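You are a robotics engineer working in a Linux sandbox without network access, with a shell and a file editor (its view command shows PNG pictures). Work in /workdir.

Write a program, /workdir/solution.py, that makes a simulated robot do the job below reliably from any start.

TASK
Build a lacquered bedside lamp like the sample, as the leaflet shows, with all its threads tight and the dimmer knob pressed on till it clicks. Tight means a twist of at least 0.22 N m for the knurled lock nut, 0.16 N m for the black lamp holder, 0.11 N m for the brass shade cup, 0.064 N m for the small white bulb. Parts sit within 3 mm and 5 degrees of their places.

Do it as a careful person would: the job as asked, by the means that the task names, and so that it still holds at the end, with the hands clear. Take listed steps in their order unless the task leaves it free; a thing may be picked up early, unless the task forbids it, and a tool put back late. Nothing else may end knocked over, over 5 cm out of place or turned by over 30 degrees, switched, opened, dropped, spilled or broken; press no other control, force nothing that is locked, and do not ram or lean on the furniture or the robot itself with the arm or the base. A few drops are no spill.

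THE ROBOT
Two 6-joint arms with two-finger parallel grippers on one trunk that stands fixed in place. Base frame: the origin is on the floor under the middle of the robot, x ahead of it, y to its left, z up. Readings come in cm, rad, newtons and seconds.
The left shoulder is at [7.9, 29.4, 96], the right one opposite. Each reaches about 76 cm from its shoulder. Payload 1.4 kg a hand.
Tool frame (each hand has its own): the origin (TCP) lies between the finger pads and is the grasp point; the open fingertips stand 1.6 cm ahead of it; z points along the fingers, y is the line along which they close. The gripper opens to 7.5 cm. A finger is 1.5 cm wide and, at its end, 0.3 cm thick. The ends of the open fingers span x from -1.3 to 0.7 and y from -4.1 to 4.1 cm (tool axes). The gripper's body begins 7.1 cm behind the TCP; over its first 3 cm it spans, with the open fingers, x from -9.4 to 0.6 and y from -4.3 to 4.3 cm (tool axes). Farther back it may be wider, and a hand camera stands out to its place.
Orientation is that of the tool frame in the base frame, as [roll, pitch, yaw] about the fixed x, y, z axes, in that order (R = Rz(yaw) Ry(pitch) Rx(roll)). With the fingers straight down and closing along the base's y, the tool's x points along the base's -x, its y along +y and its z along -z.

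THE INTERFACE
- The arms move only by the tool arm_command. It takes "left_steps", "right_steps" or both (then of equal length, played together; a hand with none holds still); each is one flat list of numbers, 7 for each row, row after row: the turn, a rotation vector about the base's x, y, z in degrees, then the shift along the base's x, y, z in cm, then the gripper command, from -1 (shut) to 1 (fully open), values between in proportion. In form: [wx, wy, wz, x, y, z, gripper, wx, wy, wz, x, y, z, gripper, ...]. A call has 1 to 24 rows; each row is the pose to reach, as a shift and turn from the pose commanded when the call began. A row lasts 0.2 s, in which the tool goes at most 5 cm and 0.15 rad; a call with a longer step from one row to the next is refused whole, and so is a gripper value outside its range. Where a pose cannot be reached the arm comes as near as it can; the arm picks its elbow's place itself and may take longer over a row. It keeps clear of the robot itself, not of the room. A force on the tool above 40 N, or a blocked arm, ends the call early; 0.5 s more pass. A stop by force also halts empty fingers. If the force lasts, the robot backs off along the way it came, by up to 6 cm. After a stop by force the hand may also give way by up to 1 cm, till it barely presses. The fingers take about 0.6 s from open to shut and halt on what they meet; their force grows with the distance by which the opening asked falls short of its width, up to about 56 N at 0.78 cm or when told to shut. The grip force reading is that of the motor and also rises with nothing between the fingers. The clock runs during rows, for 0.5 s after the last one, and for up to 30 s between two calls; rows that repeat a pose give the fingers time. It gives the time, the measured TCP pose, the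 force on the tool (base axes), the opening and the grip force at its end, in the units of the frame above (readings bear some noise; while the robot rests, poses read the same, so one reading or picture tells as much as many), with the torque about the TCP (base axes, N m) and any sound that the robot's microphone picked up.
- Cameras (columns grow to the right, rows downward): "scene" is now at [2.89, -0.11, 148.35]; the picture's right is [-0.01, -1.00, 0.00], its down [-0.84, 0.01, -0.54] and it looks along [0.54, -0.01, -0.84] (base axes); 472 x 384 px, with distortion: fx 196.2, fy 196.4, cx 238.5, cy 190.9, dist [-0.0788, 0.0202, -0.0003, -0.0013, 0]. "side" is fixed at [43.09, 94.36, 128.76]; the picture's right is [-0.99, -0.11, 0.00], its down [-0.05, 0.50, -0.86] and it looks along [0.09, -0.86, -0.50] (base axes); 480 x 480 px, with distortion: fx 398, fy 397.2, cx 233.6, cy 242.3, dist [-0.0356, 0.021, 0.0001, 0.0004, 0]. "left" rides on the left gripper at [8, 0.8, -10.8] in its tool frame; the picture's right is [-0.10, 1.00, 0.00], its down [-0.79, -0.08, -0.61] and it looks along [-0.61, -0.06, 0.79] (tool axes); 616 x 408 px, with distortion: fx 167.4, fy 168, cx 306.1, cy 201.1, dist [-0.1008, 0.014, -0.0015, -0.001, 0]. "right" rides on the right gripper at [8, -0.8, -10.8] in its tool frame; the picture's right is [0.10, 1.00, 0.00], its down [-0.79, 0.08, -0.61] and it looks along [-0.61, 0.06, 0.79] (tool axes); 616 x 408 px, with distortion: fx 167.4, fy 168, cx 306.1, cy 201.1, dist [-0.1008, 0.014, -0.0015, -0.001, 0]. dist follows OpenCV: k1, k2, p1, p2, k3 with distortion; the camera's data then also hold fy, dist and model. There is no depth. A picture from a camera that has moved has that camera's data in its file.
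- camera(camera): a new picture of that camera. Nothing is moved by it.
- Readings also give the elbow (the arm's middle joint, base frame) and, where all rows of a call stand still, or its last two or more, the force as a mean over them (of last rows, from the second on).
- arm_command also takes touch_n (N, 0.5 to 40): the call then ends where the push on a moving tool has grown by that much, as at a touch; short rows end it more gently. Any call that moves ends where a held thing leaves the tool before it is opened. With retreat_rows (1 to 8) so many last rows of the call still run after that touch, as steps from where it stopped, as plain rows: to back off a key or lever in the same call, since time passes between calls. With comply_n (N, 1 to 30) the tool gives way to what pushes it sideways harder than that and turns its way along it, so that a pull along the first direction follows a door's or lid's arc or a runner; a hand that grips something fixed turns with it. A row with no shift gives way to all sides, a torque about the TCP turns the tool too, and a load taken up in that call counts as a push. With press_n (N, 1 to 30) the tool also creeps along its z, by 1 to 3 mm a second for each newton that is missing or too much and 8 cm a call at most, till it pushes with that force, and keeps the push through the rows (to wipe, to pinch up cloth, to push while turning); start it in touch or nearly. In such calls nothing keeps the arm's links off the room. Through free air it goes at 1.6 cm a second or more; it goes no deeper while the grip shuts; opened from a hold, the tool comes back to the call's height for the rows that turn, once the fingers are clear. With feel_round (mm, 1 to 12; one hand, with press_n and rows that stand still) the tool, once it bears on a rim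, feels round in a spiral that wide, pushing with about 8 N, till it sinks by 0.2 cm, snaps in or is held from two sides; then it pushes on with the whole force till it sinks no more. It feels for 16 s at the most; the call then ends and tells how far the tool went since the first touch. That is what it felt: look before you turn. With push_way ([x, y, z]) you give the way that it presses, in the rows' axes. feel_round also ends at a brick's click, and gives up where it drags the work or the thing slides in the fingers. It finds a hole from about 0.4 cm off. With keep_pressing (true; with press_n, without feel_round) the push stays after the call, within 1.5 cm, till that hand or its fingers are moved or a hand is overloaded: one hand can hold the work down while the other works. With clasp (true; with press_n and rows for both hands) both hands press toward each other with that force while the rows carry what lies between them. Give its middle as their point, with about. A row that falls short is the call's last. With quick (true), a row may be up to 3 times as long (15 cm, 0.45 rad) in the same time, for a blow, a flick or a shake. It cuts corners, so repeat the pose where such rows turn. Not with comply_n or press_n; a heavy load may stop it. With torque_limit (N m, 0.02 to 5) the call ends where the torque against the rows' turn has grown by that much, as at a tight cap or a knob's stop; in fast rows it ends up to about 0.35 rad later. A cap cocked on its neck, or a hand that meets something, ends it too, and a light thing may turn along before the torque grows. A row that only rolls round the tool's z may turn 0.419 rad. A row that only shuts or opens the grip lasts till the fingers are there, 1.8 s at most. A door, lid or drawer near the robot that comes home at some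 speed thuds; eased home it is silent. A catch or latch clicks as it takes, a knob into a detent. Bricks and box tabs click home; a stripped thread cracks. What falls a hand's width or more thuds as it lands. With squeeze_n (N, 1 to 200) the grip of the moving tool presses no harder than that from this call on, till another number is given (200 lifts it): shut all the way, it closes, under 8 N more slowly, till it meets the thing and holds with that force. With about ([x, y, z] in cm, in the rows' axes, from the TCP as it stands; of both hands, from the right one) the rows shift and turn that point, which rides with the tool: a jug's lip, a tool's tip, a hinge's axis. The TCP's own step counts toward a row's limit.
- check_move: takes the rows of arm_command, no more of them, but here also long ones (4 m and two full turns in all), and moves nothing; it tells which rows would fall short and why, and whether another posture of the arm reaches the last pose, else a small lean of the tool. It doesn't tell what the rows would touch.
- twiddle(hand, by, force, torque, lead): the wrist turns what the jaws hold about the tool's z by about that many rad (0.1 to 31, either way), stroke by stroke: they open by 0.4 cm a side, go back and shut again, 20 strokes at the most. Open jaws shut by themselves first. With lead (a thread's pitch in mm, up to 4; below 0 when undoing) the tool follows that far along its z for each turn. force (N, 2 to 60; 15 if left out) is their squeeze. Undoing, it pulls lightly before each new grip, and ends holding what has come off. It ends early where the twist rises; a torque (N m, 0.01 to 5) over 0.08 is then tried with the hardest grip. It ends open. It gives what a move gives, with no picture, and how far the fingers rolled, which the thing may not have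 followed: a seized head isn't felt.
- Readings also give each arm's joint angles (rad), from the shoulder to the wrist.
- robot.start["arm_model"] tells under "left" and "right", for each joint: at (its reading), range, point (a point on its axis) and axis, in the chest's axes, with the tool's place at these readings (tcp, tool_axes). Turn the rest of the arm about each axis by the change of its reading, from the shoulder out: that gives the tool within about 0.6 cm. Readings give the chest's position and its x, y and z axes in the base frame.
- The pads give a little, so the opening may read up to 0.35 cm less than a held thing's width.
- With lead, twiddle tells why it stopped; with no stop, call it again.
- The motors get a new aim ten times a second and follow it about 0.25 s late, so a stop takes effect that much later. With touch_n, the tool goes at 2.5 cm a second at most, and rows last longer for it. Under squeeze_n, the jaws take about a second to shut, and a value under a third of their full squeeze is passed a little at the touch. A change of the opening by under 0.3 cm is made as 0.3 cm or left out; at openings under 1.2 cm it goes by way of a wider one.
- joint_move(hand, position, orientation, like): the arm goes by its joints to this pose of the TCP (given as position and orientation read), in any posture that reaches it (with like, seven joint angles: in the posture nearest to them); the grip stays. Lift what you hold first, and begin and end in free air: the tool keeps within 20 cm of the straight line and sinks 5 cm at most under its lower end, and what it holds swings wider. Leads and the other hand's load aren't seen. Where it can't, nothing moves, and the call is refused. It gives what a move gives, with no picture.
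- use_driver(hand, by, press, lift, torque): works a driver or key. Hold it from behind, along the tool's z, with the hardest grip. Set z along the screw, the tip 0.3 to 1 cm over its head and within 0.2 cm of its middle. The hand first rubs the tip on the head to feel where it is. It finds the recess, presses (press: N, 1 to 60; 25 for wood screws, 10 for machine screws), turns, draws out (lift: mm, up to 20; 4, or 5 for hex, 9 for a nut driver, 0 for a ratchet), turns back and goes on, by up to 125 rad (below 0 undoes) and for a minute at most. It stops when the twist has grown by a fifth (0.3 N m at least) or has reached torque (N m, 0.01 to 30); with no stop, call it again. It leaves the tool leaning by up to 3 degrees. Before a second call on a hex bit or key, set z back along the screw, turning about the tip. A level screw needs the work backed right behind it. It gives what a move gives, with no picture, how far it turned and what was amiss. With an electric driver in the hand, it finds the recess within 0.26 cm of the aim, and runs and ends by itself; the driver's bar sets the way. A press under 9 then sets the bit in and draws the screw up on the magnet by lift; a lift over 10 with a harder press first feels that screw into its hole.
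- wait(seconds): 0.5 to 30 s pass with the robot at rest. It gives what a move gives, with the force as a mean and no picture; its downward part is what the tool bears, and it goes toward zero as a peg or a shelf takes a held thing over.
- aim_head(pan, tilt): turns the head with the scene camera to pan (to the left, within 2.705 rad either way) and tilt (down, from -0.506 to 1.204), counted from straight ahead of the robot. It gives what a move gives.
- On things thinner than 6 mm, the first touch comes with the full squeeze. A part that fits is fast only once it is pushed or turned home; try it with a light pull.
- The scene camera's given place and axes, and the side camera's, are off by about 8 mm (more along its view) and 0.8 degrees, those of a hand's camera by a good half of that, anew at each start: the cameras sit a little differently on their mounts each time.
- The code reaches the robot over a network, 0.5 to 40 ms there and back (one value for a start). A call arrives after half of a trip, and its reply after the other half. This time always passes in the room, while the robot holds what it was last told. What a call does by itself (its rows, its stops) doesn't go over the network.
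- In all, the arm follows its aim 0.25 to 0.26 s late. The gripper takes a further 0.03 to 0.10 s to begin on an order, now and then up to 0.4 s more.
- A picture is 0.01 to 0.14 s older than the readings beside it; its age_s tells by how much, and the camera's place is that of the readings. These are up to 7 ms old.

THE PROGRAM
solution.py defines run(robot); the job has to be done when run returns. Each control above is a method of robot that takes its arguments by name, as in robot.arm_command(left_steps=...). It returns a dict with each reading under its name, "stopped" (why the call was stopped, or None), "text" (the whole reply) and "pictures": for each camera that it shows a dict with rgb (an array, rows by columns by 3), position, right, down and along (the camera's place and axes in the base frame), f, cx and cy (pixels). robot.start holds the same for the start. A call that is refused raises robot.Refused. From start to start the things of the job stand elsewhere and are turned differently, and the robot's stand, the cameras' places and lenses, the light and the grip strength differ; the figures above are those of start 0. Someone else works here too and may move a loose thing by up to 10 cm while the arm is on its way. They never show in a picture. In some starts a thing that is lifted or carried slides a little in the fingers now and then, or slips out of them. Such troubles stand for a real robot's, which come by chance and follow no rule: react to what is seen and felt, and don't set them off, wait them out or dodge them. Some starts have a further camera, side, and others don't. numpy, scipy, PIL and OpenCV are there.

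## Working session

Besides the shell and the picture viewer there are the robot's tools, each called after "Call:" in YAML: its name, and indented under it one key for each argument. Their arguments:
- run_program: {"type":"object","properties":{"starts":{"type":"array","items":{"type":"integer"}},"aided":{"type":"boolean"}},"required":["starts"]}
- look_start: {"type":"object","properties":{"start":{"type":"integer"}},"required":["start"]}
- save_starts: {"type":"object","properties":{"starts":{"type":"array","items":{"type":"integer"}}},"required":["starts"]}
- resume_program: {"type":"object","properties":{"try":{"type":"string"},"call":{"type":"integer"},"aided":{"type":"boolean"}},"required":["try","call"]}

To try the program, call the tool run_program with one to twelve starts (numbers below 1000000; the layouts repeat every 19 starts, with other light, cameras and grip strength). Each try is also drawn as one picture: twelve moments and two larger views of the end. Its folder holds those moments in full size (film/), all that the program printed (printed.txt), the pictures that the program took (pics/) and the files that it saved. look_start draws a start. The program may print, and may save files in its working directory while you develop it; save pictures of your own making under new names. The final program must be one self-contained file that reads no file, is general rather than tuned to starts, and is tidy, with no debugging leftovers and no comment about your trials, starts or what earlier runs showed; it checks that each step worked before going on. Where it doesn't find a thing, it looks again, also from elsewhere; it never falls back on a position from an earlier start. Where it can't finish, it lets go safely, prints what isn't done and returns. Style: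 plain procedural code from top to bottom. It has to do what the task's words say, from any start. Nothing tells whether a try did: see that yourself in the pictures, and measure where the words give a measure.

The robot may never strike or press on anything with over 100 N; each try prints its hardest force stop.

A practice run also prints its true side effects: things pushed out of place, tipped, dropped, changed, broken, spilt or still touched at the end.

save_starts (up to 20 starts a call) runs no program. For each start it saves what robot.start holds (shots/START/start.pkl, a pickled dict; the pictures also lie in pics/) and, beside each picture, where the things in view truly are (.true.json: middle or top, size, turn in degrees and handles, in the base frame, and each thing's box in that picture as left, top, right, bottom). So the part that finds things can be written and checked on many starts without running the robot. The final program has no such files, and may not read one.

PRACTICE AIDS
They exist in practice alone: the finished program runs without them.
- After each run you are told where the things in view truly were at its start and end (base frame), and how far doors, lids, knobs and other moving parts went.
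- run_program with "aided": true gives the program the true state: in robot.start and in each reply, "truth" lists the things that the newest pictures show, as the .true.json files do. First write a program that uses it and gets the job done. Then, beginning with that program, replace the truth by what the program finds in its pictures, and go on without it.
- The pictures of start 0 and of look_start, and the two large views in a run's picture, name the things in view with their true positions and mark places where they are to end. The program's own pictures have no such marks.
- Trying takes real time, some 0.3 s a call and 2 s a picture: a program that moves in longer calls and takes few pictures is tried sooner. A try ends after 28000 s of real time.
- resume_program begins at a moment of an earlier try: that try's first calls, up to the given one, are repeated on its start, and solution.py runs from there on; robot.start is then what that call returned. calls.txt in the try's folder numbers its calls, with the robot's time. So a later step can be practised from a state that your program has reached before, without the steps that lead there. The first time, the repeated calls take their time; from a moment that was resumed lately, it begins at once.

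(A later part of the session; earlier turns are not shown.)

```bash
cd /workdir; cat src/50_pick.py
```

```text
# ---------------------------------------------------------------- looking

# Places of the left hand from which the table is looked over: x, y, z, tilt and heading.
VIEWS = [(36, 40, 97, 5, 5), (46, 36, 97, 20, -15), (46, 20, 98, 40, 15), (42, 9, 97, 20, -10), (33, 14, 97, 0, -45),
         (46, 28, 99, 45, -40), (22, 42, 99, 10, -15)]
# By how much a thing may have moved unseen: on the table, between the fingers, and as it was let go on the lamp.
SHIFT, SLIDE, TOPPLE = [1.0, 1.0, 0, 0, 0, 0], [0.4, 0, 0.4, 0, 0.15, 0], [0.3, 0.3, 0.3, 0.1, 0.1, 0]


def whim(size):
    """Nothing at the first try; later something by chance, so that a step is not tried twice in just the same way."""
    return np.multiply(size, STATE["chance"].uniform(-1, 1, np.shape(size))) * (STATE["retries"] > 0)


def photograph(camera):
    return develop(STATE["robot"].camera(camera=camera)["pictures"][camera], camera)


def look(cameras, suspects=(), spans=(4, 2.5, 1.5)):
    """Takes pictures and fits the belief to them. The suspects are things that may have moved, each with by how much."""
    forget_wobbles()
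    pictures = [photograph(camera) for camera in cameras]
    before = dict(BELIEF)
    adjust(pictures, spans)
    for thing, sigma in suspects:
        pose = follow_up(pictures, thing, sigma)
        if pose is not None:
            BELIEF.update(before)
            put(thing, pose, 0.3 * np.array(sigma), thing["on"])
            before = dict(BELIEF)
            adjust(pictures, spans)
    keep_pictures(pictures)  #D
    return pictures


def is_clear(hand, goal, room):
    return goal is not None and clearance(hand, goal, hand_points(hand, 7.5), obstacles()) > room


def survey():
    """Looks over the whole table with all cameras."""
    for hand in HANDS:
        park(hand)
    forget_wobbles()
    pictures = [photograph("scene")]
    for hand in HANDS:
        STATE["busy"], ARM[hand]["grip"] = hand, 1.0
        for view in VIEWS:
            goal = posture_for(hand, side_pose(hand, *(view + whim([3, 3, 0, 5, 10]))))
            if is_clear(hand, goal, 2.5):
                travel(hand, goal)
                pictures.append(photograph(hand))
        park(hand)
    (second_sight if STATE["calibrated"] else first_sight)(pictures)
    keep_pictures(pictures[:1], pictures)  #D


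def watch(hand, point):
    """Brings a hand to where its camera sees both a point on the lamp and the lamp's base, as near as there is room for it."""
    point = np.r_[point[:2], np.clip(point[2], TABLE + 8, TABLE + 25)]
    for back, swing in ((10, 15), (12, 15), (14, 25), (14, 0), (18, 35), (18, 0), (24, 45)):
        heading = shoulder_bearing(hand, point) - swing * side_of(hand)
        goal = posture_for(hand, hand_pose(point - back * level_way(heading) + 1.5 * UP, 40, heading))
        if is_clear(hand, goal, 1.0) and arms_gap(hand, goal) > 1.5:
            log("    watch", back, swing, arms_gap(hand, goal), level=2)  #D
            if np.abs(goal - ARM[hand]["motor"]).max() > 0.08:
                ARM[hand]["grip"] = 1.0
                travel(hand, goal)
                relax(hand)
            return


# ---------------------------------------------------------------- choosing a grip

# For each kind: the width between the fingers, and the height over its foot of its waist, where the fingers take it.
GRIPS = {"cone": (5.6, 0.35), "disc": (4.7, 0.42), "red bead": (4.0, 0.9), "green bead": (4.0, 0.9), "blue bead": (4.0, 0.9),
         "spacer": (2.5, 0.4), "vase": (5.3, 1.2), "neck": (3.6, 0.4), "nut": (2.9, 0.43), "holder": (3.0, 0.8),
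         "cup": (5.6, 0.8), "bulb": (2.65, 3.3), "shade": (4.9, 3.9), "crown": (5.5, 1.0), "knob": (1.9, 0.95)}
# The least and the best tilt of the tool for putting a thing on.
LEANS = {**dict.fromkeys(GRIPS, (20, 42)), "bulb": (47, 75), "shade": (24, 52), "crown": (24, 48), "knob": (45, 50)}


def waist_of(thing):
    return apply(room_pose(thing)[0], GRIPS[thing["kind"]][1] * UP)


def grip_pose(thing, tilt, heading):
    """The tool frame in which the fingertips reach a little past a thing's waist, but the hand keeps above what it rests on.

    Only the farthest things are taken with the camera close to the table; there the fingertips just reach the waist."""
    waist, lowest = waist_of(thing), points_of(thing, room_pose(thing)[0])[:, 2].min()
    floor = TABLE if lowest < TABLE + 0.4 else lowest + 0.15 * (thing["on"] == "table")
    corner, middle = (0.7 if tilt > 0 else -0.5), 0.1 + 0.6 * np.tanh(tilt / 20)
    height = max(waist[2] - 0.6, floor + 0.13) + (corner - middle) * np.sin(np.radians(tilt))
    ahead = np.interp(tilt, [-30, 0, 45, 65], [-0.1, 0, 0.1, 0.45]) * level_way(heading)
    tool = hand_pose([*(waist + ahead)[:2], height], tilt, heading) @ frame([-middle, 0, -1.6])
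    return frame(max(0, 0.22 - body_height(tool)) * UP - 0.3 * is_flat(tool) * level_way(heading)) @ tool


def is_flat(tool):
    """Whether a hand leans so far that its camera is close to the table."""
    return apply(tool, BODY[2])[:, 2].min() < TABLE + 0.8


def body_height(tool):
    return apply(tool, np.vstack(BODY))[:, 2].min() - TABLE


def drawn_up(tool, height):
    """A frame that is higher, and a little drawn back to spare the arm's reach."""
    return frame(height * (UP - 0.25 * tool[:3, 2] * [1, 1, 0])) @ tool


def hover_pose(thing, tool):
    return drawn_up(tool, points_of(thing, room_pose(thing)[0])[:, 2].max() - waist_of(thing)[2] + 3)


def held_frame(thing, tool):
    """A thing's frame in the tool's, once the jaws have shut on it and brought it square between them."""
    held, waist = np.linalg.inv(tool) @ room_pose(thing)[0], GRIPS[thing["kind"]][1] * UP
    middle, axis = apply(held, waist) * [1, 0, 1], held[:3, 2] * [1, 0, 1]
    axis /= np.linalg.norm(axis)
    held = frame(middle, np.c_[np.cross([0, 1, 0], axis), [0, 1, 0], axis]) @ frame(-waist)
    return upside_down(thing["kind"], held) if thing["kind"] in EITHER_WAY_UP and axis.sum() > 0 else held


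def lean_of(held):
    """The tilt of the tool at which a thing, held in that frame of the tool's, is upright."""
    return np.degrees(np.arctan2(-held[0, 2], -held[2, 2]))


def upright_pose(held, foot, heading):
    """The tool frame that holds a thing upright with its foot there."""
    rotation = hand_pose([0, 0, 0], lean_of(held), heading)[:3, :3]
    rotation = turn(np.cross(rotation @ held[:3, 2], UP)) @ rotation
    return frame(foot - rotation @ held[:3, 3], rotation)


def lamp_top():
    """The height of all that is built so far."""
    return max([ROD_TOP] + [pose_of(thing)[2, 3] + height_of(thing["kind"]) for thing in THINGS if thing["on"] == "base"])


def approach_pose(hand, thing, held):
    """The tool frame in which a held thing is upright a little over where it goes on."""
    if thing["kind"] == "knob":
        inward = heading_of(on_lamp(0) - pin_top())
        return upright_pose(held, pin_top() + 1.5 * UP, np.clip(shoulder_bearing(hand, pin_top()), inward - 30, inward + 30))
    return upright_pose(held, on_lamp(lamp_top() + 2), shoulder_bearing(hand, on_lamp(0)))


def pin_top():
    return apply(room_pose(first("pin"))[0], height_of("pin") * UP)


def grip_options(thing):
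    """The ways in which a hand may take a thing: a first cost, the lean that it gives, and hand, tilt, heading and opening.

    Ways cost more that are like those already tried in vain."""
    kind, waist, axis, options = thing["kind"], waist_of(thing), room_pose(thing)[0][:3, 2], []
    tried = [grip for place, *grip in thing["tried"] if np.linalg.norm(place - waist) < 2]
    for hand in HANDS:
        bearing = shoulder_bearing(hand, waist)
        bias = 0.3 * (hand != STATE["busy"]) + max(0, -bearing * side_of(hand) - 50) / 10 + whim(0.5)
        swings = np.arange(-96, 97, 12) if abs(axis[2]) > 0.9 else np.arange(-180, 180, 12)
        for heading in [*(bearing + swings), heading_of(axis), heading_of(-axis)]:
            skew, pitch = abs(axis @ level_way(heading + 90)), np.degrees(np.arctan2(axis @ level_way(heading), axis[2]))
            cost = bias + abs(wrapped(heading - bearing)) / 40 + 4 * skew + 8 * skew ** 2 + whim(0.4)
            width = GRIPS[kind][0] + 4 * skew ** 2
            for tilt in [*range(-42, 42, 4), *range(42, 56, 2), *range(56, 61)] if skew < 0.2 or kind == "bulb" else ():
                lean = (tilt + pitch + 45) % 180 - 45 if kind in EITHER_WAY_UP else wrapped(tilt + pitch)
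                again = sum(1.5 / (1 + ((tilt - old_tilt) / 12) ** 2 + (wrapped(heading - old_heading) / 25) ** 2)
                            for old_hand, old_tilt, old_heading in tried if old_hand == hand)
                options += [(cost + again + extra, lean, (hand, tilt, heading, min(width + slack, 7.5)))
                            for extra, slack in ((0, 1.8), (0.8, 1.0))]
    return options


def strain(q):
    """What it costs that an arm is nearly stretched out in this posture; endless if there is none."""
    return np.inf if q is None else 5 * max(0, 0.8 - q[2])


def grip_cost(thing, cylinders, hand, tilt, heading, opening):
    """What it costs that an arm is stretched or close to other things in this grip; endless where it cannot be."""
    tool = grip_pose(thing, tilt, heading)
    deep_enough = apply(tool, FINGER)[:, 2].min() < waist_of(thing)[2] - 0.1
    low = posture_for(hand, tool) if deep_enough and within_reach(hand, tool) else None
    if low is None:
        return np.inf
    points, hover = hand_points(hand, opening), hover_pose(thing, tool)
    gap = min(body_height(tool), clearance(hand, low, points, cylinders, 0), body_gap(hand, hover, points) + 0.5)
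    if gap < -0.1 - 0.05 * STATE["retries"]:
        return np.inf
    return 4 * max(0, 1.2 - gap) + 30 * max(0, 0.3 - gap) + strain(reach(hand, hover, low))


def cheapest(options, further_cost, limit):
    """The option that costs least, though under the limit, once its further cost is added; or None."""
    best = None
    for cost, option in sorted(options, key=lambda each: each[0]):
        if cost >= limit:
            break
        cost += further_cost(*option)
        if cost < limit:
            limit, best = cost, option
    STATE["cost"] = limit  #D
    return best


def plan_grip(thing):
    """The grip with which a thing can best be put on straight away, or None."""
    (least, best), cylinders = LEANS[thing["kind"]], obstacles([thing["name"]])

    def further_cost(hand, tilt, heading, opening):
        cost = grip_cost(thing, cylinders, hand, tilt, heading, opening)
        if cost < np.inf:
            tool = approach_pose(hand, thing, held_frame(thing, grip_pose(thing, tilt, heading)))
            turned = turn_about(on_lamp(0), -np.radians(FLAT) * UP) @ tool if thing["kind"] in THREADS else tool
            cost += max(strain(posture_for(hand, tool)), strain(posture_for(hand, turned)))
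            cost += abs(wrapped(heading_of(tool[:3, 1]) - 90 - shoulder_bearing(hand, tool[:3, 3]))) / 15
        return cost

    return cheapest([(cost + abs(lean - best) / 10, grip) for cost, lean, grip in grip_options(thing) if least < lean < 96],
                    further_cost, 5)


def free_spots(thing, hand):
    """Places on the table with room around them and handy for that hand, the best first."""
    cylinders, shoulder = obstacles([thing["name"]]), apply(ARM[hand]["chest"], ARM[hand]["point"][0])
    spots = np.array([[x, y, TABLE] for x in range(36, 55, 3) for y in range(-42, 43, 3)])
    gaps = np.array([room_around(spot, cylinders) for spot in spots])
    costs = np.abs(np.linalg.norm((spots - shoulder)[:, :2], axis=1) - 39) / 4 - np.minimum(gaps, 9) + whim(np.ones(len(spots)))
    return [spots[k] for k in np.argsort(costs) if gaps[k] > radius_of(thing["kind"]) + 2][:8]


def setting_pose(thing, held, spot, tilt, heading):
    """The tool frame in which a held thing is over a spot and it or the hand all but touches the table."""
    tool = hand_pose(spot, tilt, heading)
    lowest = min(points_of(thing, tool @ held)[:, 2].min(), apply(tool, FINGER)[:, 2].min())
    shift = (spot - apply(tool @ held, GRIPS[thing["kind"]][1] * UP)) * [1, 1, 0]
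    return frame(shift + max(TABLE + 0.1 - lowest, 0.7 - body_height(tool)) * UP) @ tool


def resting_tilt(thing, lean):
    """The tilt of the tool at which a thing held with this lean would rest on the table: upright, or on its side for the bulb."""
    return lean - 90 * np.sign(lean) * (thing["kind"] == "bulb")


def plan_setting(thing, hand, held):
    """The tool frame in which a hand can best set a held thing down, so that it is handy next time; or None."""
    lean, cylinders, options = lean_of(held), obstacles([thing["name"]]), []
    level, points, spots = resting_tilt(thing, lean), hand_points(hand, GRIPS[thing["kind"]][0] + 1.4), free_spots(thing, hand)
    for tilt in {np.clip(level, -64, 80), *range(-64, 81, 8)}:
        drop = points_of(thing, setting_pose(thing, held, TABLE * UP, tilt, 0) @ held)[:, 2].min() - TABLE
        for rank, spot in enumerate(spots):
            for swing in range(-120, 121, 30):
                awkward = abs(wrapped(swing + 180 * (lean < 0))) / 30 if thing["kind"] == "bulb" else abs(swing) / 60
                options.append((abs(level - tilt) / 8 + drop + awkward + rank / 8, (spot, tilt, shoulder_bearing(hand, spot) + swing)))

    def further_cost(*setting):
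        tool = setting_pose(thing, held, *setting)
        low = posture_for(hand, tool) if within_reach(hand, tool) else None
        return strain(reach(hand, drawn_up(tool, 4), low)) if low is not None and clearance(hand, low, points, cylinders, 0) > 1 else np.inf

    setting = cheapest(options, further_cost, 20)
    log("  setting", thing["name"], hand, "lean", lean, setting, STATE["cost"])  #D
    return setting and setting_pose(thing, held, *setting)


def plan_shift(thing, leave_out=()):
    """The grip with which a thing can best be taken and set down elsewhere, or None."""
    cylinders, options = obstacles([thing["name"], *leave_out]), []
    for cost, lean, grip in grip_options(thing):
        level = resting_tilt(thing, lean)
        handy = abs(level) / 20 + 2 * (lean < 0) if thing["kind"] == "bulb" else abs(level - np.clip(level, -40, 52)) / 4
        options.append((cost + handy + abs(grip[1] - 20) / 100, grip))
    return cheapest(options, lambda *grip: grip_cost(thing, cylinders, *grip), 40)


# ---------------------------------------------------------------- picking up and setting down

def come_down(hand, goal):
    """Brings the tool from just above into a frame, along the shoulder's arc.

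    A flat hand gets the last bit of reach from the elbow: the wrist would put its camera on the table."""
    arm = ARM[hand]
    tool, axes, points = chain(hand, arm["motor"])
    arc = np.cross(axes[1], tool[:3, 3] - points[1])
    above = frame(0.7 * arc / arc[2]) @ goal
    for _ in range(4 * is_flat(goal)):
        target = reach(hand, above, arm["motor"])
        if target is not None:
            send(hand, [arm["command"] + 0.7 * (target - arm["motor"])] * 3)
        log("    down", (above - tool_now(hand))[:3, 3], target is not None and (target - arm["motor"]) * 1000, arm["motor"][2], level=2)  #D
    settle(hand, np.zeros(3), above[:3, 3], 0.2, 0.3)
    settle(hand, np.zeros(3), goal[:3, 3], 0.17, 0.15)


def check_bulb(hand, bulb):
    """Finds the lying bulb afresh from close by, unless the view is too flat for it to stand out from the table."""
    pose, near = pose_of(bulb), waist_of(bulb)
    lose(bulb)
    picture, = look([hand], spans=(7, 4, 2.5, 1.5))
    sight = picture["pose"][:3, 3] - near
    if sight[2] > 0.62 * np.linalg.norm(sight):
        pose, picture["known"] = find_bulb([picture], near), known_outlines(picture)
        if pose is None:
            raise Trouble("the bulb is not where it was")
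        pose = fit_outline([picture], "bulb", pose, np.diag([1, 1, 0, 0, 0, 0.3]), (5, 4, 3, 2, 1.5))[1]
    log("  bulb", STATE["bulb score"], near, (apply(pose, 3.6 * UP), heading_of(pose[:3, 2])), sight)  #D
    put(bulb, pose, [0] * 6)


def check_place(hand, thing):
    """Looks at a thing from close by, to see that it is still there and just where."""
    loosen(thing["name"], [0.1, 0.1, 0, 0, 0, 0])
    picture, = look([hand], [(thing, SHIFT)], (7, 4, 2.5, 1.5))
    pose = room_pose(thing)[0]
    fit = fit_outline([picture], thing["kind"], pose, np.zeros((6, 6)), (1.5,))[0]
    hidden = covered(outlines(picture, thing["kind"], pose)[0][1], [line for _, line in picture["known"]], 2.0).mean()
    log("  hover", picture["match"].get(thing["name"]), fit, hidden, value(thing["name"])[:2], shows_colour([picture], thing["kind"], pose))  #D
    if hidden < 0.6 and fit < 0.15:
        lose(thing)
        raise Trouble(f"the {thing['kind']} is not where it was")


def grips(hand, thing):
    """Whether the shut fingers have the thing between them. The lying bulb may also be taken by its ends."""
    spare = 3.5 if thing["kind"] == "bulb" and thing["on"] != "base" else 0.5
    return -0.4 < ARM[hand]["width"] - GRIPS[thing["kind"]][0] < spare


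def take_hold(hand, thing, squeeze):
    set_jaws(hand, 0, squeeze_n=squeeze)
    if not grips(hand, thing):
        log("  width", ARM[hand]["width"], level=0)  #D
        lose(thing)
        raise Trouble(f"the fingers did not shut on the {thing['kind']}")


def lift(hand, thing):
    """Lifts the held thing straight up, off the table or clear of the lamp."""
    pose, tool = room_pose(thing)[0], tool_now(hand)
    glide(hand, raised(tool, max(on_lamp(lamp_top() + 1.5)[2] - pose[2, 3], 0.5)) if off_axis(pose) < 2 else drawn_up(tool, 4))


def pick(thing, hand, tilt, heading, opening):
    """Takes a thing and lifts it. Tells whether it did; not if the thing is found to lie otherwise than thought."""
    pose = room_pose(thing)[0]
    STATE["busy"], ARM[hand]["grip"] = hand, grip_for(opening)
    log("  pick", thing["name"], hand, tilt, heading - shoulder_bearing(hand, pose[:3, 3]), opening, STATE["cost"], pose[:3, 3], pose[:3, 2])  #D
    thing["tried"].append((waist_of(thing), hand, tilt, heading))
    travel(hand, posture_for(hand, hover_pose(thing, grip_pose(thing, tilt, heading))))
    (check_bulb if (thing["kind"], thing["on"]) == ("bulb", "table") else check_place)(hand, thing)
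    change = np.linalg.inv(pose) @ room_pose(thing)[0]
    if change[2, 2] < 0.93 or np.linalg.norm(apply(change, GRIPS[thing["kind"]][1] * UP) - GRIPS[thing["kind"]][1] * UP) > 2:
        return False
    if abs(pose[2, 2]) < 0.5:
        heading += wrapped(heading_of(room_pose(thing)[0][:3, 2]) - heading_of(pose[:3, 2]))
    glide(hand, drawn_up(grip_pose(thing, tilt, heading), 0.7))
    look([hand], [(thing, SHIFT)] * (thing["kind"] != "bulb"))
    log("  low", DEV["last"]["match"].get(thing["name"]), value(thing["name"])[:2])  #D
    come_down(hand, grip_pose(thing, tilt, heading))
    take_hold(hand, thing, 25 if thing["kind"] in ("bulb", "shade") else 40)
    sigma = [0.1, 0.05, 0.1, 0.005, 0.01, 0.005] if abs(pose[2, 2]) > 0.99 else [0.2, 0.15, 0.2, 0.04, 0.03, 0.04]
    put(thing, held_frame(thing, tool_now(hand)), sigma, hand)
    log("  gripped", ARM[hand]["width"], STATE["reply"][hand + "_gripper_force"], pose_of(thing)[:3, 3], pose_of(thing)[:3, 2])  #D
    lift(hand, thing)
    look([hand])
    log("  lifted", DEV["last"]["match"].get(thing["name"]), ARM[hand]["width"], value(thing["name"]))  #D
    return True


def set_down(hand, thing):
    """Sets a held thing down on a free spot of the table. One that is let go aslant has to be looked for again."""
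    tool = plan_setting(thing, hand, pose_of(thing))
    if tool is None:
        raise Trouble(f"there is no place to set the {thing['kind']} down")
    travel(hand, posture_for(hand, drawn_up(tool, 4)))
    glide(hand, raised(tool, 0.7))
    come_down(hand, tool)
    pose, waist = room_pose(thing)[0], waist_of(thing)
    set_jaws(hand, ARM[hand]["width"] + 1.4)
    if thing["kind"] == "bulb":
        put(thing, lying_bulb(waist, np.radians(heading_of(-pose[:3, 2]))), [0] * 6)
    elif pose[2, 2] > 0.95 and pose[2, 3] < TABLE + 1.5:
        put(thing, frame([*pose[:2, 3], TABLE]), [0.2, 0.2, 0, 0, 0, 0])
    else:
        lose(thing)
    glide(hand, drawn_up(tool_now(hand), 4))


def in_the_way(thing):
    """The neighbour that keeps the hands from a thing, and the grip with which it can be shifted."""
    loose = [each for each in placed_things() if each["level"] and each["on"] == "table" and each is not thing]
    for neighbour in sorted(loose, key=lambda each: np.linalg.norm(waist_of(each) - waist_of(thing)))[:4]:
        grip = plan_shift(thing, [neighbour["name"]]) and plan_shift(neighbour)
        if grip:
            return neighbour, grip
    raise Trouble(f"no hand can take the {thing['kind']}")


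def fetch(thing):
    """Gets a thing into a hand that can put it on, by way of a handier place on the table if need be. Gives that hand."""
    for _ in range(7):
        if thing["anchor"] is None:
            raise Trouble(f"the {thing['kind']} is not to be seen")
        direct = plan_grip(thing)
        grip = direct or plan_shift(thing)
        taken, grip = (thing, grip) if grip else in_the_way(thing)
        if pick(taken, *grip):
            askew = taken["kind"] == "bulb" and ARM[grip[0]]["width"] > GRIPS["bulb"][0] + 0.15
            if direct and not askew:
                return grip[0]
            set_down(grip[0], taken)
            if taken["anchor"] is None:
                survey()
    raise Trouble(f"no hand gets a good hold of the {thing['kind']}")
```

```bash
cd /workdir; cat src/60_build.py
```

```text
# ---------------------------------------------------------------- putting on

# For the parts that do not just slip over the rod: the height of the rim that they go over or into, and how deep they are then in.
RIMS = {"nut": (ROD_TOP, 0.35), "holder": (ROD_TOP, 0.25), "cup": (HOLDER_TOP, 0.35), "bulb": (HOLDER_TOP, 0.35),
        "shade": (21.4, 0.4), "crown": (28.2, 0.4), "knob": (3.15, 0.2)}
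# For the threaded parts: their turns and pitch, the twist that makes them tight, and the squeeze for tightening them.
THREADS = {"nut": (6, 0.15, 0.22, 45), "holder": (3, 0.15, 0.16, 45), "cup": (3, 0.2, 0.11, 22), "bulb": (3, 0.267, 0.064, 22)}


def rim_of(thing):
    """The middle of the rim that a thing goes over or into."""
    if thing["kind"] == "knob":
        return pin_top()
    if thing["kind"] == "crown":
        return apply(room_pose(first("shade"))[0], (RIMS["crown"][0] - first("shade")["level"]) * UP)
    return on_lamp(RIMS.get(thing["kind"], [ROD_TOP])[0])


def seat_of(thing):
    """The frame on the lamp's base in which a thing rests; a threaded one as far down as it has been turned."""
    turns, pitch = THREADS.get(thing["kind"], (0, 0))[:2]
    place = pose_of(first("pin"))[:2, 3] if thing["kind"] == "knob" else (0, 0)
    return frame([*place, thing["level"] + pitch * max(0, turns - thing.get("turned", 0) / 360)])


def put_on_lamp(thing):
    sigma = [0.08, 0.08, 0.1, 0.02, 0.02, 0] if thing["kind"] in ("shade", "crown") else [0.04, 0.04, 0.1, 0, 0, 0]
    put(thing, seat_of(thing), sigma, "base")


def is_seated(thing):
    if thing["on"] != "base":
        return False
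    error = np.linalg.inv(seat_of(thing)) @ pose_of(thing)
    return np.linalg.norm(error[:3, 3]) < 0.7 and error[2, 2] > np.cos(0.12)


def carry_over(hand, thing):
    """Carries the held thing to a little over where it goes on."""
    thing.update(carried=True, turned=0)
    above = approach_pose(hand, thing, pose_of(thing))
    if thing["kind"] == "knob":
        travel(hand, posture_for(hand, above @ frame([0, 0, -4])))
        glide(hand, above)
    else:
        travel(hand, posture_for(hand, above))


def line_up(hand, thing, offset):
    """Brings the held thing upright to just above its rim, by the pictures of both hands."""
    base = first("base")
    for _ in range(5):
        pose, goal = room_pose(thing)[0], rim_of(thing) + 0.7 * UP
        if np.linalg.norm(goal - pose[:3, 3]) > 0.9 or pose[2, 2] < np.cos(0.035):
            glide(hand, upright_pose(pose_of(thing), goal, hand_heading(hand)))
        watch(other(hand), rim_of(thing))
        relax(hand)
        loosen(thing["name"], [0.05, 0.03, 0.05, 0, 0.003, 0])
        loosen(base["name"], [0.03, 0.03, 0, 0, 0, 0])
        pictures = look(HANDS, [(thing, SLIDE), (base, SHIFT)])
        pose, goal = room_pose(thing)[0], rim_of(thing) + 0.7 * UP + offset
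        miss = np.linalg.norm((goal - pose[:3, 3])[:2])
        log("  over", *[p["match"].get(t["name"]) for p in pictures for t in (thing, base)], value(thing["name"]), on_lamp(0)[:2], miss, pose[:2, 2])  #D
        log("   absent", [shows_colour([p], thing["kind"], room_pose(base)[0] @ seat_of(thing)) for p in pictures], level=2)  #D
        if fit_of(pictures, base) < 0.3:
            raise Trouble("the lamp is not where it was")
        if pose[2, 2] < 0:
            raise Trouble(f"the {thing['kind']} is upside down")
        if pose[2, 2] > np.cos(0.045) and settle(hand, pose_of(thing)[:3, 3], goal, 0.05, 0.35) and miss < 0.4:
            return


def comes_away(hand):
    """Pulls lightly upward, and tells whether the hand has risen. A thing that has taken its thread holds it back."""
    height = tool_now(hand)[2, 3]
    sink(hand, -1.7)
    log("  pulled", tool_now(hand)[2, 3] - height)  #D
    if tool_now(hand)[2, 3] - height > 0.6:
        return True
    relax(hand)
    return False


def set_over(hand, thing):
    """Lines the held thing up and lowers it till its foot is well under the rim; tries round about if it is held up."""
    depth = RIMS.get(thing["kind"], (ROD_TOP, 0.33))[1]
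    for attempt in range(9):
        line_up(hand, thing, 0.09 * np.sqrt(attempt) * level_way(137.5 * attempt))
        sink(hand, (room_pose(thing)[0][:3, 3] - rim_of(thing))[2] + depth + 0.5)
        for help_in in ("wiggle", "push", "wiggle", "push", None):
            sunk = rim_of(thing) - room_pose(thing)[0][:3, 3]
            log("  sunk", sunk, (ARM[hand]["command"] - ARM[hand]["motor"])[1] * 1000, probe(thing))  #D
            if sunk[2] > depth * (1 - 0.05 * attempt) and np.hypot(*sunk[:2]) < 0.6:
                return
            if help_in == "wiggle":
                wiggle(hand)
            elif help_in == "push" and sunk[2] > 0.1:
                sink(hand, 0.8)
        if not comes_away(hand) and thing["kind"] in THREADS:
            return
    raise Trouble(f"the {thing['kind']} does not go into its place")


def lower(hand, thing, height):
    """Takes the held thing down to a height on the lamp, if it is still above that, and sets it upright again."""
    foot = room_pose(thing)[0][:3, 3]
    foot[2] = min(foot[2], on_lamp(height)[2])
    glide(hand, upright_pose(pose_of(thing), foot, hand_heading(hand)), 0.35)


def bring_to_rest(hand, thing):
    """Lowers the held thing, with next to no force, till it rests on its seat."""
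    height = seat_of(thing)[2, 3]
    if room_pose(thing)[0][2, 3] > on_lamp(height + 0.5)[2]:
        lower(hand, thing, height + 0.35)
    for _ in range(3):
        sink(hand, np.clip(room_pose(thing)[0][2, 3] - on_lamp(height - 0.4)[2], 0.3, 1.0))
        log("  rest", on_lamp(height) - room_pose(thing)[0][:3, 3], room_pose(thing)[0][:2, 2], (ARM[hand]["command"] - ARM[hand]["motor"])[1] * 1000, probe(thing))  #D
        if room_pose(thing)[0][2, 3] < on_lamp(height + 0.12)[2]:
            return


def set_on(thing):
    """Sets a part into the rim under it, or slips it down the rod as far as the hand can go."""
    hand = fetch(thing)
    carry_over(hand, thing)
    set_over(hand, thing)
    if thing["kind"] in RIMS:
        bring_to_rest(hand, thing)
    else:
        tool = tool_now(hand)
        lower(hand, thing, max(thing["level"] + 0.15, ROD_TOP + 1.5 - 7.1 / max(-tool[2, 2], 0.6), ROD_TOP + 8.5 - body_height(tool)))
    set_jaws(hand, GRIPS[thing["kind"]][0] + 1.4)
    put_on_lamp(thing)
    back_off(hand)


def check_seated(thing):
    """Looks whether a part that has been let go on the lamp is there, and the shade or the crown whether it stands straight."""
    watch(other(STATE["busy"]), rim_of(thing))
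    loosen(first("base")["name"], [0.05, 0.05, 0, 0, 0, 0])
    pictures = look(HANDS, [(thing, TOPPLE)] * (thing["kind"] in RIMS))
    shares = [shows_colour([picture], thing["kind"], room_pose(thing)[0]) for picture in pictures]
    log("  placed", thing["name"], [p["match"].get(thing["name"]) for p in pictures], shares, value(thing["name"]), on_lamp(0)[:2], true(thing["kind"].split()[-1]) if DEV.get("probe") else "")  #D
    if max(shares) < 0.3:
        lose(thing)
        raise Trouble(f"the {thing['kind']} is not to be seen on the lamp")
    if not is_seated(thing):
        raise Trouble(f"the {thing['kind']} sits crooked")


# ---------------------------------------------------------------- threads

# Parts are turned by swinging the hand round the lamp, up to 54 degrees either way. It takes hold on their flats, 36 degrees apart.
SWING, FLAT = 54, 36


def ramp(angle, pace):
    """The angles, row by row, of a turn that starts and ends gently."""
    count = int(abs(angle) / pace) + 3
    speeds = np.minimum(np.minimum(np.arange(1, count + 1) / 2, np.arange(count, 0, -1) / 3), 1)
    return angle * np.cumsum(speeds) / speeds.sum()


def turning_pose(hand, thing, angle):
    """The tool frame for turning a thing on the lamp, at an angle from the shoulder's bearing."""
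    return grip_pose(thing, 68, shoulder_bearing(hand, on_lamp(0)) + angle)


def stand_by(hand):
    """Brings a hand to where it sees the lamp's base and is out of the way of the other one's strokes."""
    for angle, tilt in ((75, 15), (68, 25), (60, 35), (50, 35)):
        heading = -angle * side_of(hand)
        goal = posture_for(hand, hand_pose(on_lamp(21) - 24 * level_way(heading), tilt, heading))
        if is_clear(hand, goal, 1.0):
            break
    travel(hand, goal)
    relax(hand)
    look([hand])


def follow_lamp(hand):
    """Looks with a hand that stands by whether the lamp has shifted."""
    loosen(first("base")["name"], [0.1, 0.1, 0, 0, 0, 0])
    look([hand], [(first("base"), SHIFT)])


def swing_open(hand, thing, angles):
    """Takes the open hand round a thing on the lamp through those angles."""
    ARM[hand]["grip"] = grip_for(GRIPS[thing["kind"]][0] + 2)
    trace(hand, [frame(STATE["miss"]) @ turning_pose(hand, thing, angle) for angle in angles])


def swing_back(hand, thing, angle):
    """Swings the open hand to where a stroke begins, and learns by how much it misses that place."""
    now = hand_heading(hand) - shoulder_bearing(hand, on_lamp(0))
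    swing_open(hand, thing, now + ramp(angle - now, 7.8))
    STATE["miss"] = np.clip(STATE["miss"] + 0.6 * (turning_pose(hand, thing, angle) - tool_now(hand))[:3, 3], -0.4, 0.4)
    follow_lamp(other(hand))
    log("    lamp", DEV["last"]["match"].get(first("base")["name"]), on_lamp(0)[:2], STATE["miss"], level=2)  #D


def turn_by(hand, start, angles):
    """Turns the shut hand clockwise from a frame, about the lamp's axis, which then lies just between the jaws."""
    axis = apply(start, apply(np.linalg.inv(start), on_lamp(0) + (start[2, 3] - TABLE) * UP) * [1, 0, 1])
    trace(hand, [turn_about(axis, -np.radians(angle) * UP) @ start for angle in angles])


def note_turn(thing, angle):
    thing["turned"] += angle
    thing["anchor"] = seat_of(thing)


def twist_on_lamp(hand):
    """The torque about the lamp's axis that the arm's motors give, joint friction included."""
    reply = STATE["reply"]
    return reply[hand + "_wrist_torque"][2] + np.cross(tool_now(hand)[:3, 3] - on_lamp(0), reply[hand + "_force"])[2] / 100


def try_pull(hand, thing, held):
    """Pulls lightly at a thing on the lamp. If it has not taken its thread, it comes away and is then held in that frame."""
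    if comes_away(hand):
        put(thing, held, [0.1, 0.05, 0.1, 0.005, 0.02, 0.005], hand)
        lift(hand, thing)
    log("  after pull", probe(thing))  #D


def start_thread(hand, thing):
    """Sets the held thing on its thread and gives it a first turn."""
    carry_over(hand, thing)
    set_over(hand, thing)
    bring_to_rest(hand, thing)
    stand_by(other(hand))
    held = pose_of(thing)
    put_on_lamp(thing)
    note_turn(thing, FLAT)
    turn_by(hand, raised(tool_now(hand), -0.5), ramp(FLAT, 3))
    try_pull(hand, thing, held)


def take_again(thing):
    """Takes hold of a threaded thing that is on the lamp already and pulls at it. Gives the hand."""
    hand = min(HANDS, key=lambda each: abs(shoulder_bearing(each, on_lamp(0))) + whim(15))
    STATE["busy"], ARM[hand]["grip"] = hand, grip_for(GRIPS[thing["kind"]][0] + 2)
    stand_by(other(hand))
    travel(hand, posture_for(hand, turning_pose(hand, thing, 0) @ frame([0, 0, -6])))
    follow_lamp(hand)
    glide(hand, turning_pose(hand, thing, 0))
    settle(hand, np.zeros(3), turning_pose(hand, thing, 0)[:3, 3], 0.2, 0.15)
    take_hold(hand, thing, 25)
    try_pull(hand, thing, held_frame(thing, tool_now(hand)))
    return hand


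def run_down(hand, thing):
    """Screws a thing down in long strokes, with a light grip, to a little short of its seat."""
    readings = []
    while (left := 360 * THREADS[thing["kind"]][0] - FLAT - thing["turned"]) > 10:
        begin = SWING - (SWING + thing["turned"]) % FLAT
        angle = min(left, begin + SWING)
        swing_back(hand, thing, begin)
        take_hold(hand, thing, 12)
        note_turn(thing, angle)
        turn_by(hand, tool_now(hand), ramp(angle, 7.8))
        readings.append(twist_on_lamp(hand))
        log("   stroke", STATE["reply"]["t"], thing["turned"], on_lamp(0)[:2], ARM[hand]["width"], readings[-1], np.array(STATE["reply"][hand + "_force"]), probe(thing))  #D
        if readings[-1] > np.median(readings) + 0.15:
            return


def free_twist(hand, thing):
    """The twist that the arm's own friction takes as it turns by two flats, as a polynomial of the angle turned."""
    angles, readings = np.arange(8, 2 * FLAT + 1, 8), []
    swing_back(hand, thing, FLAT)
    for angle in angles:
        swing_open(hand, thing, [FLAT - angle + 4, FLAT - angle])
        readings.append(twist_on_lamp(hand))
    log("   free", np.array(readings))  #D
    return np.polyfit(angles, readings, 2)


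def tighten(hand, thing):
    """Turns a thing on in small steps till the twist is amply enough, or has been enough over a long turn."""
    need, squeeze = THREADS[thing["kind"]][2:]
    friction, firm_turn = free_twist(hand, thing), 0
    for _ in range(10):
        swing_back(hand, thing, FLAT)
        take_hold(hand, thing, squeeze)
        start, angle, readings = tool_now(hand), 0, [0]
        while angle < 2 * FLAT:
            step = 3 if readings[-1] > 0.05 or firm_turn or angle % 6 else 6
            turn_by(hand, start, [angle + step / 2, angle + step])
            note_turn(thing, step)
            angle += step
            readings.append(twist_on_lamp(hand) - np.polyval(friction, angle))
            firm_turn += step * (min(readings[-2:]) > need + 0.06)
            if min(readings[-2:]) > need + 0.12 or firm_turn > 15:
                log("   tight", thing["name"], thing["turned"], angle, firm_turn, np.array(readings[1:]), probe(thing), level=0)  #D
                return
        log("   window", thing["turned"], np.array(readings[1:]), probe(thing))  #D
    raise Trouble(f"the {thing['kind']} does not get tight")


def screw_on(thing):
    hand = take_again(thing) if thing["on"] == "base" else fetch(thing)
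    for _ in range(4):
        if thing["on"] == hand:
            start_thread(hand, thing)
    if thing["on"] == hand:
        raise Trouble(f"the {thing['kind']} does not take its thread")
    STATE["miss"] = np.zeros(3)
    set_jaws(hand, GRIPS[thing["kind"]][0] + 2)
    glide(hand, turning_pose(hand, thing, hand_heading(hand) - shoulder_bearing(hand, on_lamp(0))))
    run_down(hand, thing)
    tighten(hand, thing)
    note_turn(thing, 360)
    set_jaws(hand, GRIPS[thing["kind"]][0] + 2)
    back_off(hand)
    follow_lamp(other(hand))


# ---------------------------------------------------------------- the knob

STIFFNESS = np.array([80, 80, 80, 10, 10, 10])


def look_for_pin():
    """Finds the knob's pin on the base from several sides."""
    pictures, front = [], on_lamp(2.5, np.array([-4.7, 0, 0]))
    THINGS[:] = [thing for thing in THINGS if thing["kind"] != "pin"]
    forget_wobbles()
    for hand in HANDS:
        STATE["busy"], ARM[hand]["grip"] = hand, 1.0
        for back, rise, tilt, swing in np.array([(7, 7, 35, 0), (7, 3, 42, 15)]) + whim([1, 1, 3, 15]):
            heading = shoulder_bearing(hand, front) + swing * side_of(hand)
            goal = posture_for(hand, hand_pose(front - back * level_way(heading) + rise * UP, tilt, heading))
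            if is_clear(hand, goal, 1.0):
                travel(hand, goal)
                pictures.append(photograph(hand))
    adjust(pictures)
    pose = find_pin(pictures)
    keep_pictures(pictures[-1:], pictures)  #D
    if pose is None:
        raise Trouble("the knob's pin is not to be seen")
    THINGS.append(dict(name="pin", kind="pin", level=0))
    put(first("pin"), pose, [0.07, 0.07, 0.03, 0, 0, 0], "base")


def has_clicked():
    return "snap" in STATE["heard"] or "click" in STATE["heard"]


def press_home(hand):
    """Presses down with the fingertips, harder and harder, till something clicks."""
    start = ARM[hand]["motor"]
    tool, axes, points = chain(hand, start)
    push = 0.12 * level_way(hand_heading(hand)) - UP
    per_newton = np.cross(axes, apply(tool, [0.5, 0, 1.3]) - points) @ push / 100 / STIFFNESS
    with contextlib.suppress(Trouble):
        for force in range(4, 35, 3):
            send(hand, [start + share * per_newton for share in (force - 1.5, force, force)])
            log("   press", force, STATE["reply"][hand + "_force"], apply(tool_now(hand), [0.7, 0, 1.6]) - pin_top(), ARM[hand]["width"], STATE["heard"])  #D
            if has_clicked():
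                break
        send(hand, [start + share * per_newton for share in np.linspace(force, 0, 5)])


def fit_knob(knob):
    """Sets the knob on its pin and presses it home."""
    if first("pin") is None or knob["anchor"] is None or off_axis(room_pose(knob)[0]) > 7:
        look_for_pin()
    hand = fetch(knob)
    carry_over(hand, knob)
    STATE["heard"] = ""
    set_over(hand, knob)
    bring_to_rest(hand, knob)
    put_on_lamp(knob)
    for _ in range(3):
        take_hold(hand, knob, 55)
        press_home(hand)
        set_jaws(hand, GRIPS["knob"][0] + 1.4)
        if has_clicked():
            back_off(hand)
            return
        glide(hand, raised(grip_pose(knob, 50, hand_heading(hand)), 0.3))
    lose(knob)
    raise Trouble("the knob does not click")


# ---------------------------------------------------------------- the job

def free_hand(hand):
    """Sets down what a hand holds, or else opens it and takes it a little away."""
    thing = held_thing(hand)
    if thing:
        set_jaws(hand, 0)
        if not grips(hand, thing):
            lose(thing)
        elif thing["kind"] in THREADS and off_axis(room_pose(thing)[0]) < 2 and not comes_away(hand):
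            put_on_lamp(thing)
        else:
            lift(hand, thing)
            set_down(hand, thing)
            return
    set_jaws(hand, max(ARM[hand]["width"] + 2, 4))
    with contextlib.suppress(Trouble):
        if off_axis(tool_now(hand)) < 7:
            back_off(hand)
        else:
            glide(hand, drawn_up(tool_now(hand), 4))


def recover(thing):
    """Frees the working hand and looks where everything is. A part that was lost on its way may have slid into its place."""
    with contextlib.suppress(Trouble):
        park(other(STATE["busy"]))
    free_hand(STATE["busy"])
    survey()
    if thing.get("carried") and thing["on"] == "table" and (thing["anchor"] is None or off_axis(pose_of(thing)) < 1):
        put_on_lamp(thing)


def find_everything():
    """Looks over the table till all things are found, three times at most."""
    for retries in range(3):
        STATE["retries"] = retries
        reset_belief()
        survey()
        log("missing", [thing["kind"] for thing in THINGS if thing["anchor"] is None], level=0)  #D
        if all(thing["anchor"] is not None for thing in THINGS):
            return
    if first("base")["anchor"] is None:
        raise Trouble("the lamp's base is not to be seen")


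def build_in(thing):
    """Puts a part on the lamp and checks it; tries again where something goes wrong."""
    for retries in range(8):
        STATE["retries"] = retries
        try:
            if retries:
                recover(thing)
            if thing["kind"] in THREADS:
                screw_on(thing)
            elif thing["kind"] == "knob":
                fit_knob(thing)
            else:
                if not is_seated(thing):
                    set_on(thing)
                check_seated(thing)
            return
        except Trouble as trouble:
            print(f"Trouble with the {thing['kind']}: {trouble}")
            log("TROUBLE", thing["name"], STATE["reply"]["t"], trouble, level=2)  #D
    raise Trouble(f"the {thing['kind']} could not be put on")


def run(robot):
    set_up_arms(robot)
    done = 0
    try:
        find_everything()
        for thing in THINGS[:len(PARTS)]:
            build_in(thing)
            checkpoint(thing["name"])  #D
            done += 1
        print("The lamp is built.")
    except Trouble as trouble:
        print(f"Stopped: {trouble}. Not done: {', '.join(kind for kind, _ in PARTS[done:])}.")
        with contextlib.suppress(Trouble):
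            free_hand(STATE["busy"])
    for hand in HANDS:
        with contextlib.suppress(Trouble):
            park(hand)
```

```bash
cd /workdir; cat dev/dbg.py; cat dev/m8.py; ls dev
```

```text
import pickle, time, glob, os
np.set_printoptions(precision=2, suppress=True, linewidth=220)
LOG = []
DEV = dict(calls=0, level=1, shots=0, t0=time.time(), full=open('full.txt', 'w'))
def log(*a, level=1):
    a = [tuple(round(float(y), 2) if isinstance(y, (float, np.floating)) else y for y in x) if isinstance(x, tuple) else round(float(x), 2) if isinstance(x, (float, np.floating)) else x for x in a]
    print(DEV['calls'], *a, file=DEV['full'], flush=True)
    if level <= DEV['level']: print(*a)
def wrap(robot):
    class W:
        start = robot.start
        Refused = robot.Refused
        def __getattr__(self, name):
            def f(**kw):
                r = getattr(robot, name)(**kw)
                DEV['calls'] += 1
                if r.get('truth'): DEV['truth'] = r['truth']
                LOG.append((DEV['calls'], name, kw, {k: v for k, v in r.items() if k not in ('pictures', 'text')}, {h: ARM[h]['command'] for h in ARM}))
                extra = [l for l in r['text'].split('\n') if l and not l.startswith(('left_', 'right_', 'chest', 'head', 't:', 'taken', 'stops so far', 'left joints', 'right joints'))]
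                if extra: log('   >>', DEV['calls'], name, extra)
                return r
            return f
    return W()
def overlay(p, scale=2):
    im = cv2.resize((p['colours']*190).clip(0,255).astype(np.uint8), None, fx=scale, fy=scale, interpolation=cv2.INTER_CUBIC)
    ls = [l for t in placed_things() for l in outlines(p, t['kind'], room_pose(t, p['tools'])[0])]
    if p['camera'] in HANDS: ls += [outline(p, apply(p['tools'][p['camera']][0], f)) for f in fingers(p[p['camera']]['width'])]
    for l in ls:
        if l:
            for u in l[1]: cv2.circle(im, tuple(((u+.5)*scale-.5).round().astype(int).tolist()), int(scale>2), (0,255,255), -1)
    return im[::-1, ::-1] if p['camera'] in HANDS else im
def keep_pictures(shown, pictures=None):
    pictures = pictures or shown; DEV["last"] = shown[-1]
    for p in shown:
        cv2.imwrite(f"o{DEV['calls']:04d}{p['camera'][0]}.jpg", overlay(p)[:, :, ::-1], [cv2.IMWRITE_JPEG_QUALITY, 90])
    if DEV.get('save'):
        pickle.dump(([{k: v for k, v in p.items() if k not in ('colours', 'known', 'gaps')} for p in pictures], ARM, BELIEF, THINGS, {k: v for k, v in STATE.items() if k not in ('robot', 'sites', 'first pictures', 'fits')}), open(f"p{DEV['calls']:04d}.pkl", 'wb'))
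def checkpoint(tag):
    log('== checkpoint', tag, 'call', DEV['calls'], 't', STATE['reply']['t'], 'real', round(time.time() - DEV['t0']))
    pickle.dump((ARM, BELIEF, THINGS, {k: v for k, v in STATE.items() if k not in ('robot', 'sites', 'first pictures', 'fits')}), open(f"ck{DEV['calls']}.pkl", 'wb'))
def restore(robot, run, call):
    a, b, t, s = pickle.load(open(f'/workdir/runs/{run}/ck{call}.pkl', 'rb'))
    ARM.update(a); BELIEF.update(b); THINGS[:] = t; STATE.update(s); STATE['robot'] = robot; DEV['calls'] = call
def dump():
    pickle.dump(LOG, open('log.pkl', 'wb'))
def true(word):
    T = DEV.get('truth') or []
    T = T['things'] if isinstance(T, dict) else T
    return [{k: v for k, v in t.items() if k not in ('name', 'box', 'size')} for t in T if word in t['name']]
HALF={'nut':0.43,'holder':1.7,'cup':0.7,'bulb':2.8,'shade':3.9,'crown':1.05,'knob':0.55}
def probe(thing):
    if not DEV.get('probe') or thing['kind'] not in RIMS: return ''
    STATE['robot'].camera(camera='scene')
    return [(t['centre'], t['yaw'], t['tilt']) for t in true('amber' if thing['kind']=='shade' else thing['kind'].split()[-1])]
def run(robot):
    robot = wrap(robot); DEV['save'] = False; DEV['level'] = 0; DEV['probe'] = True
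    set_up_arms(robot)
    THREADS['nut'] = (6, 0.15, 0.26, 45)
    try:
        find_everything()
        screw_on(first('nut'))
    except Trouble as t: print(t)
    finally:
        log('end', STATE['reply']['t'], 'real', round(time.time() - DEV['t0']), level=0); dump()
ba.py
ba004.pkl
base.py
build.py
camlib.py
closeups.py
crop.py
dbg.py
errm.py
grip.py
kin.py
lags.py
m1.py
m2.py
m3.py
m4.py
m5.py
m6.py
m7.py
m8.py
mkstates.py
mont.py
names.py
off.py
p004.pkl
plot.py
pnp0.py
q025.pkl
show.sh
st0.pkl
st1.pkl
st10.pkl
st11.pkl
st12.pkl
st13.pkl
st14.pkl
st15.pkl
st16.pkl
st17.pkl
st18.pkl
st2.pkl
st3.pkl
st4.pkl
st5.pkl
st6.pkl
st7.pkl
st8.pkl
st9.pkl
t_body.py
t_body2.py
t_bulb2.py
t_crown.py
t_crown2.py
t_disc.py
t_drops.py
t_eng.py
t_fallen.py
t_far.py
t_fb.py
t_ident.py
t_ins.py
t_leaf.py
t_mask.py
t_moved.py
t_nut.py
t_nut2.py
t_nut3.py
t_nut4.py
t_nut5.py
t_pin.py
t_pin2.py
t_pin3.py
t_plan.py
t_ramp.py
t_spin.py
t_stack.py
t_survey.py
t_tight.py
t_tips.py
t_way.py
t_yaw.py
turns.py
```

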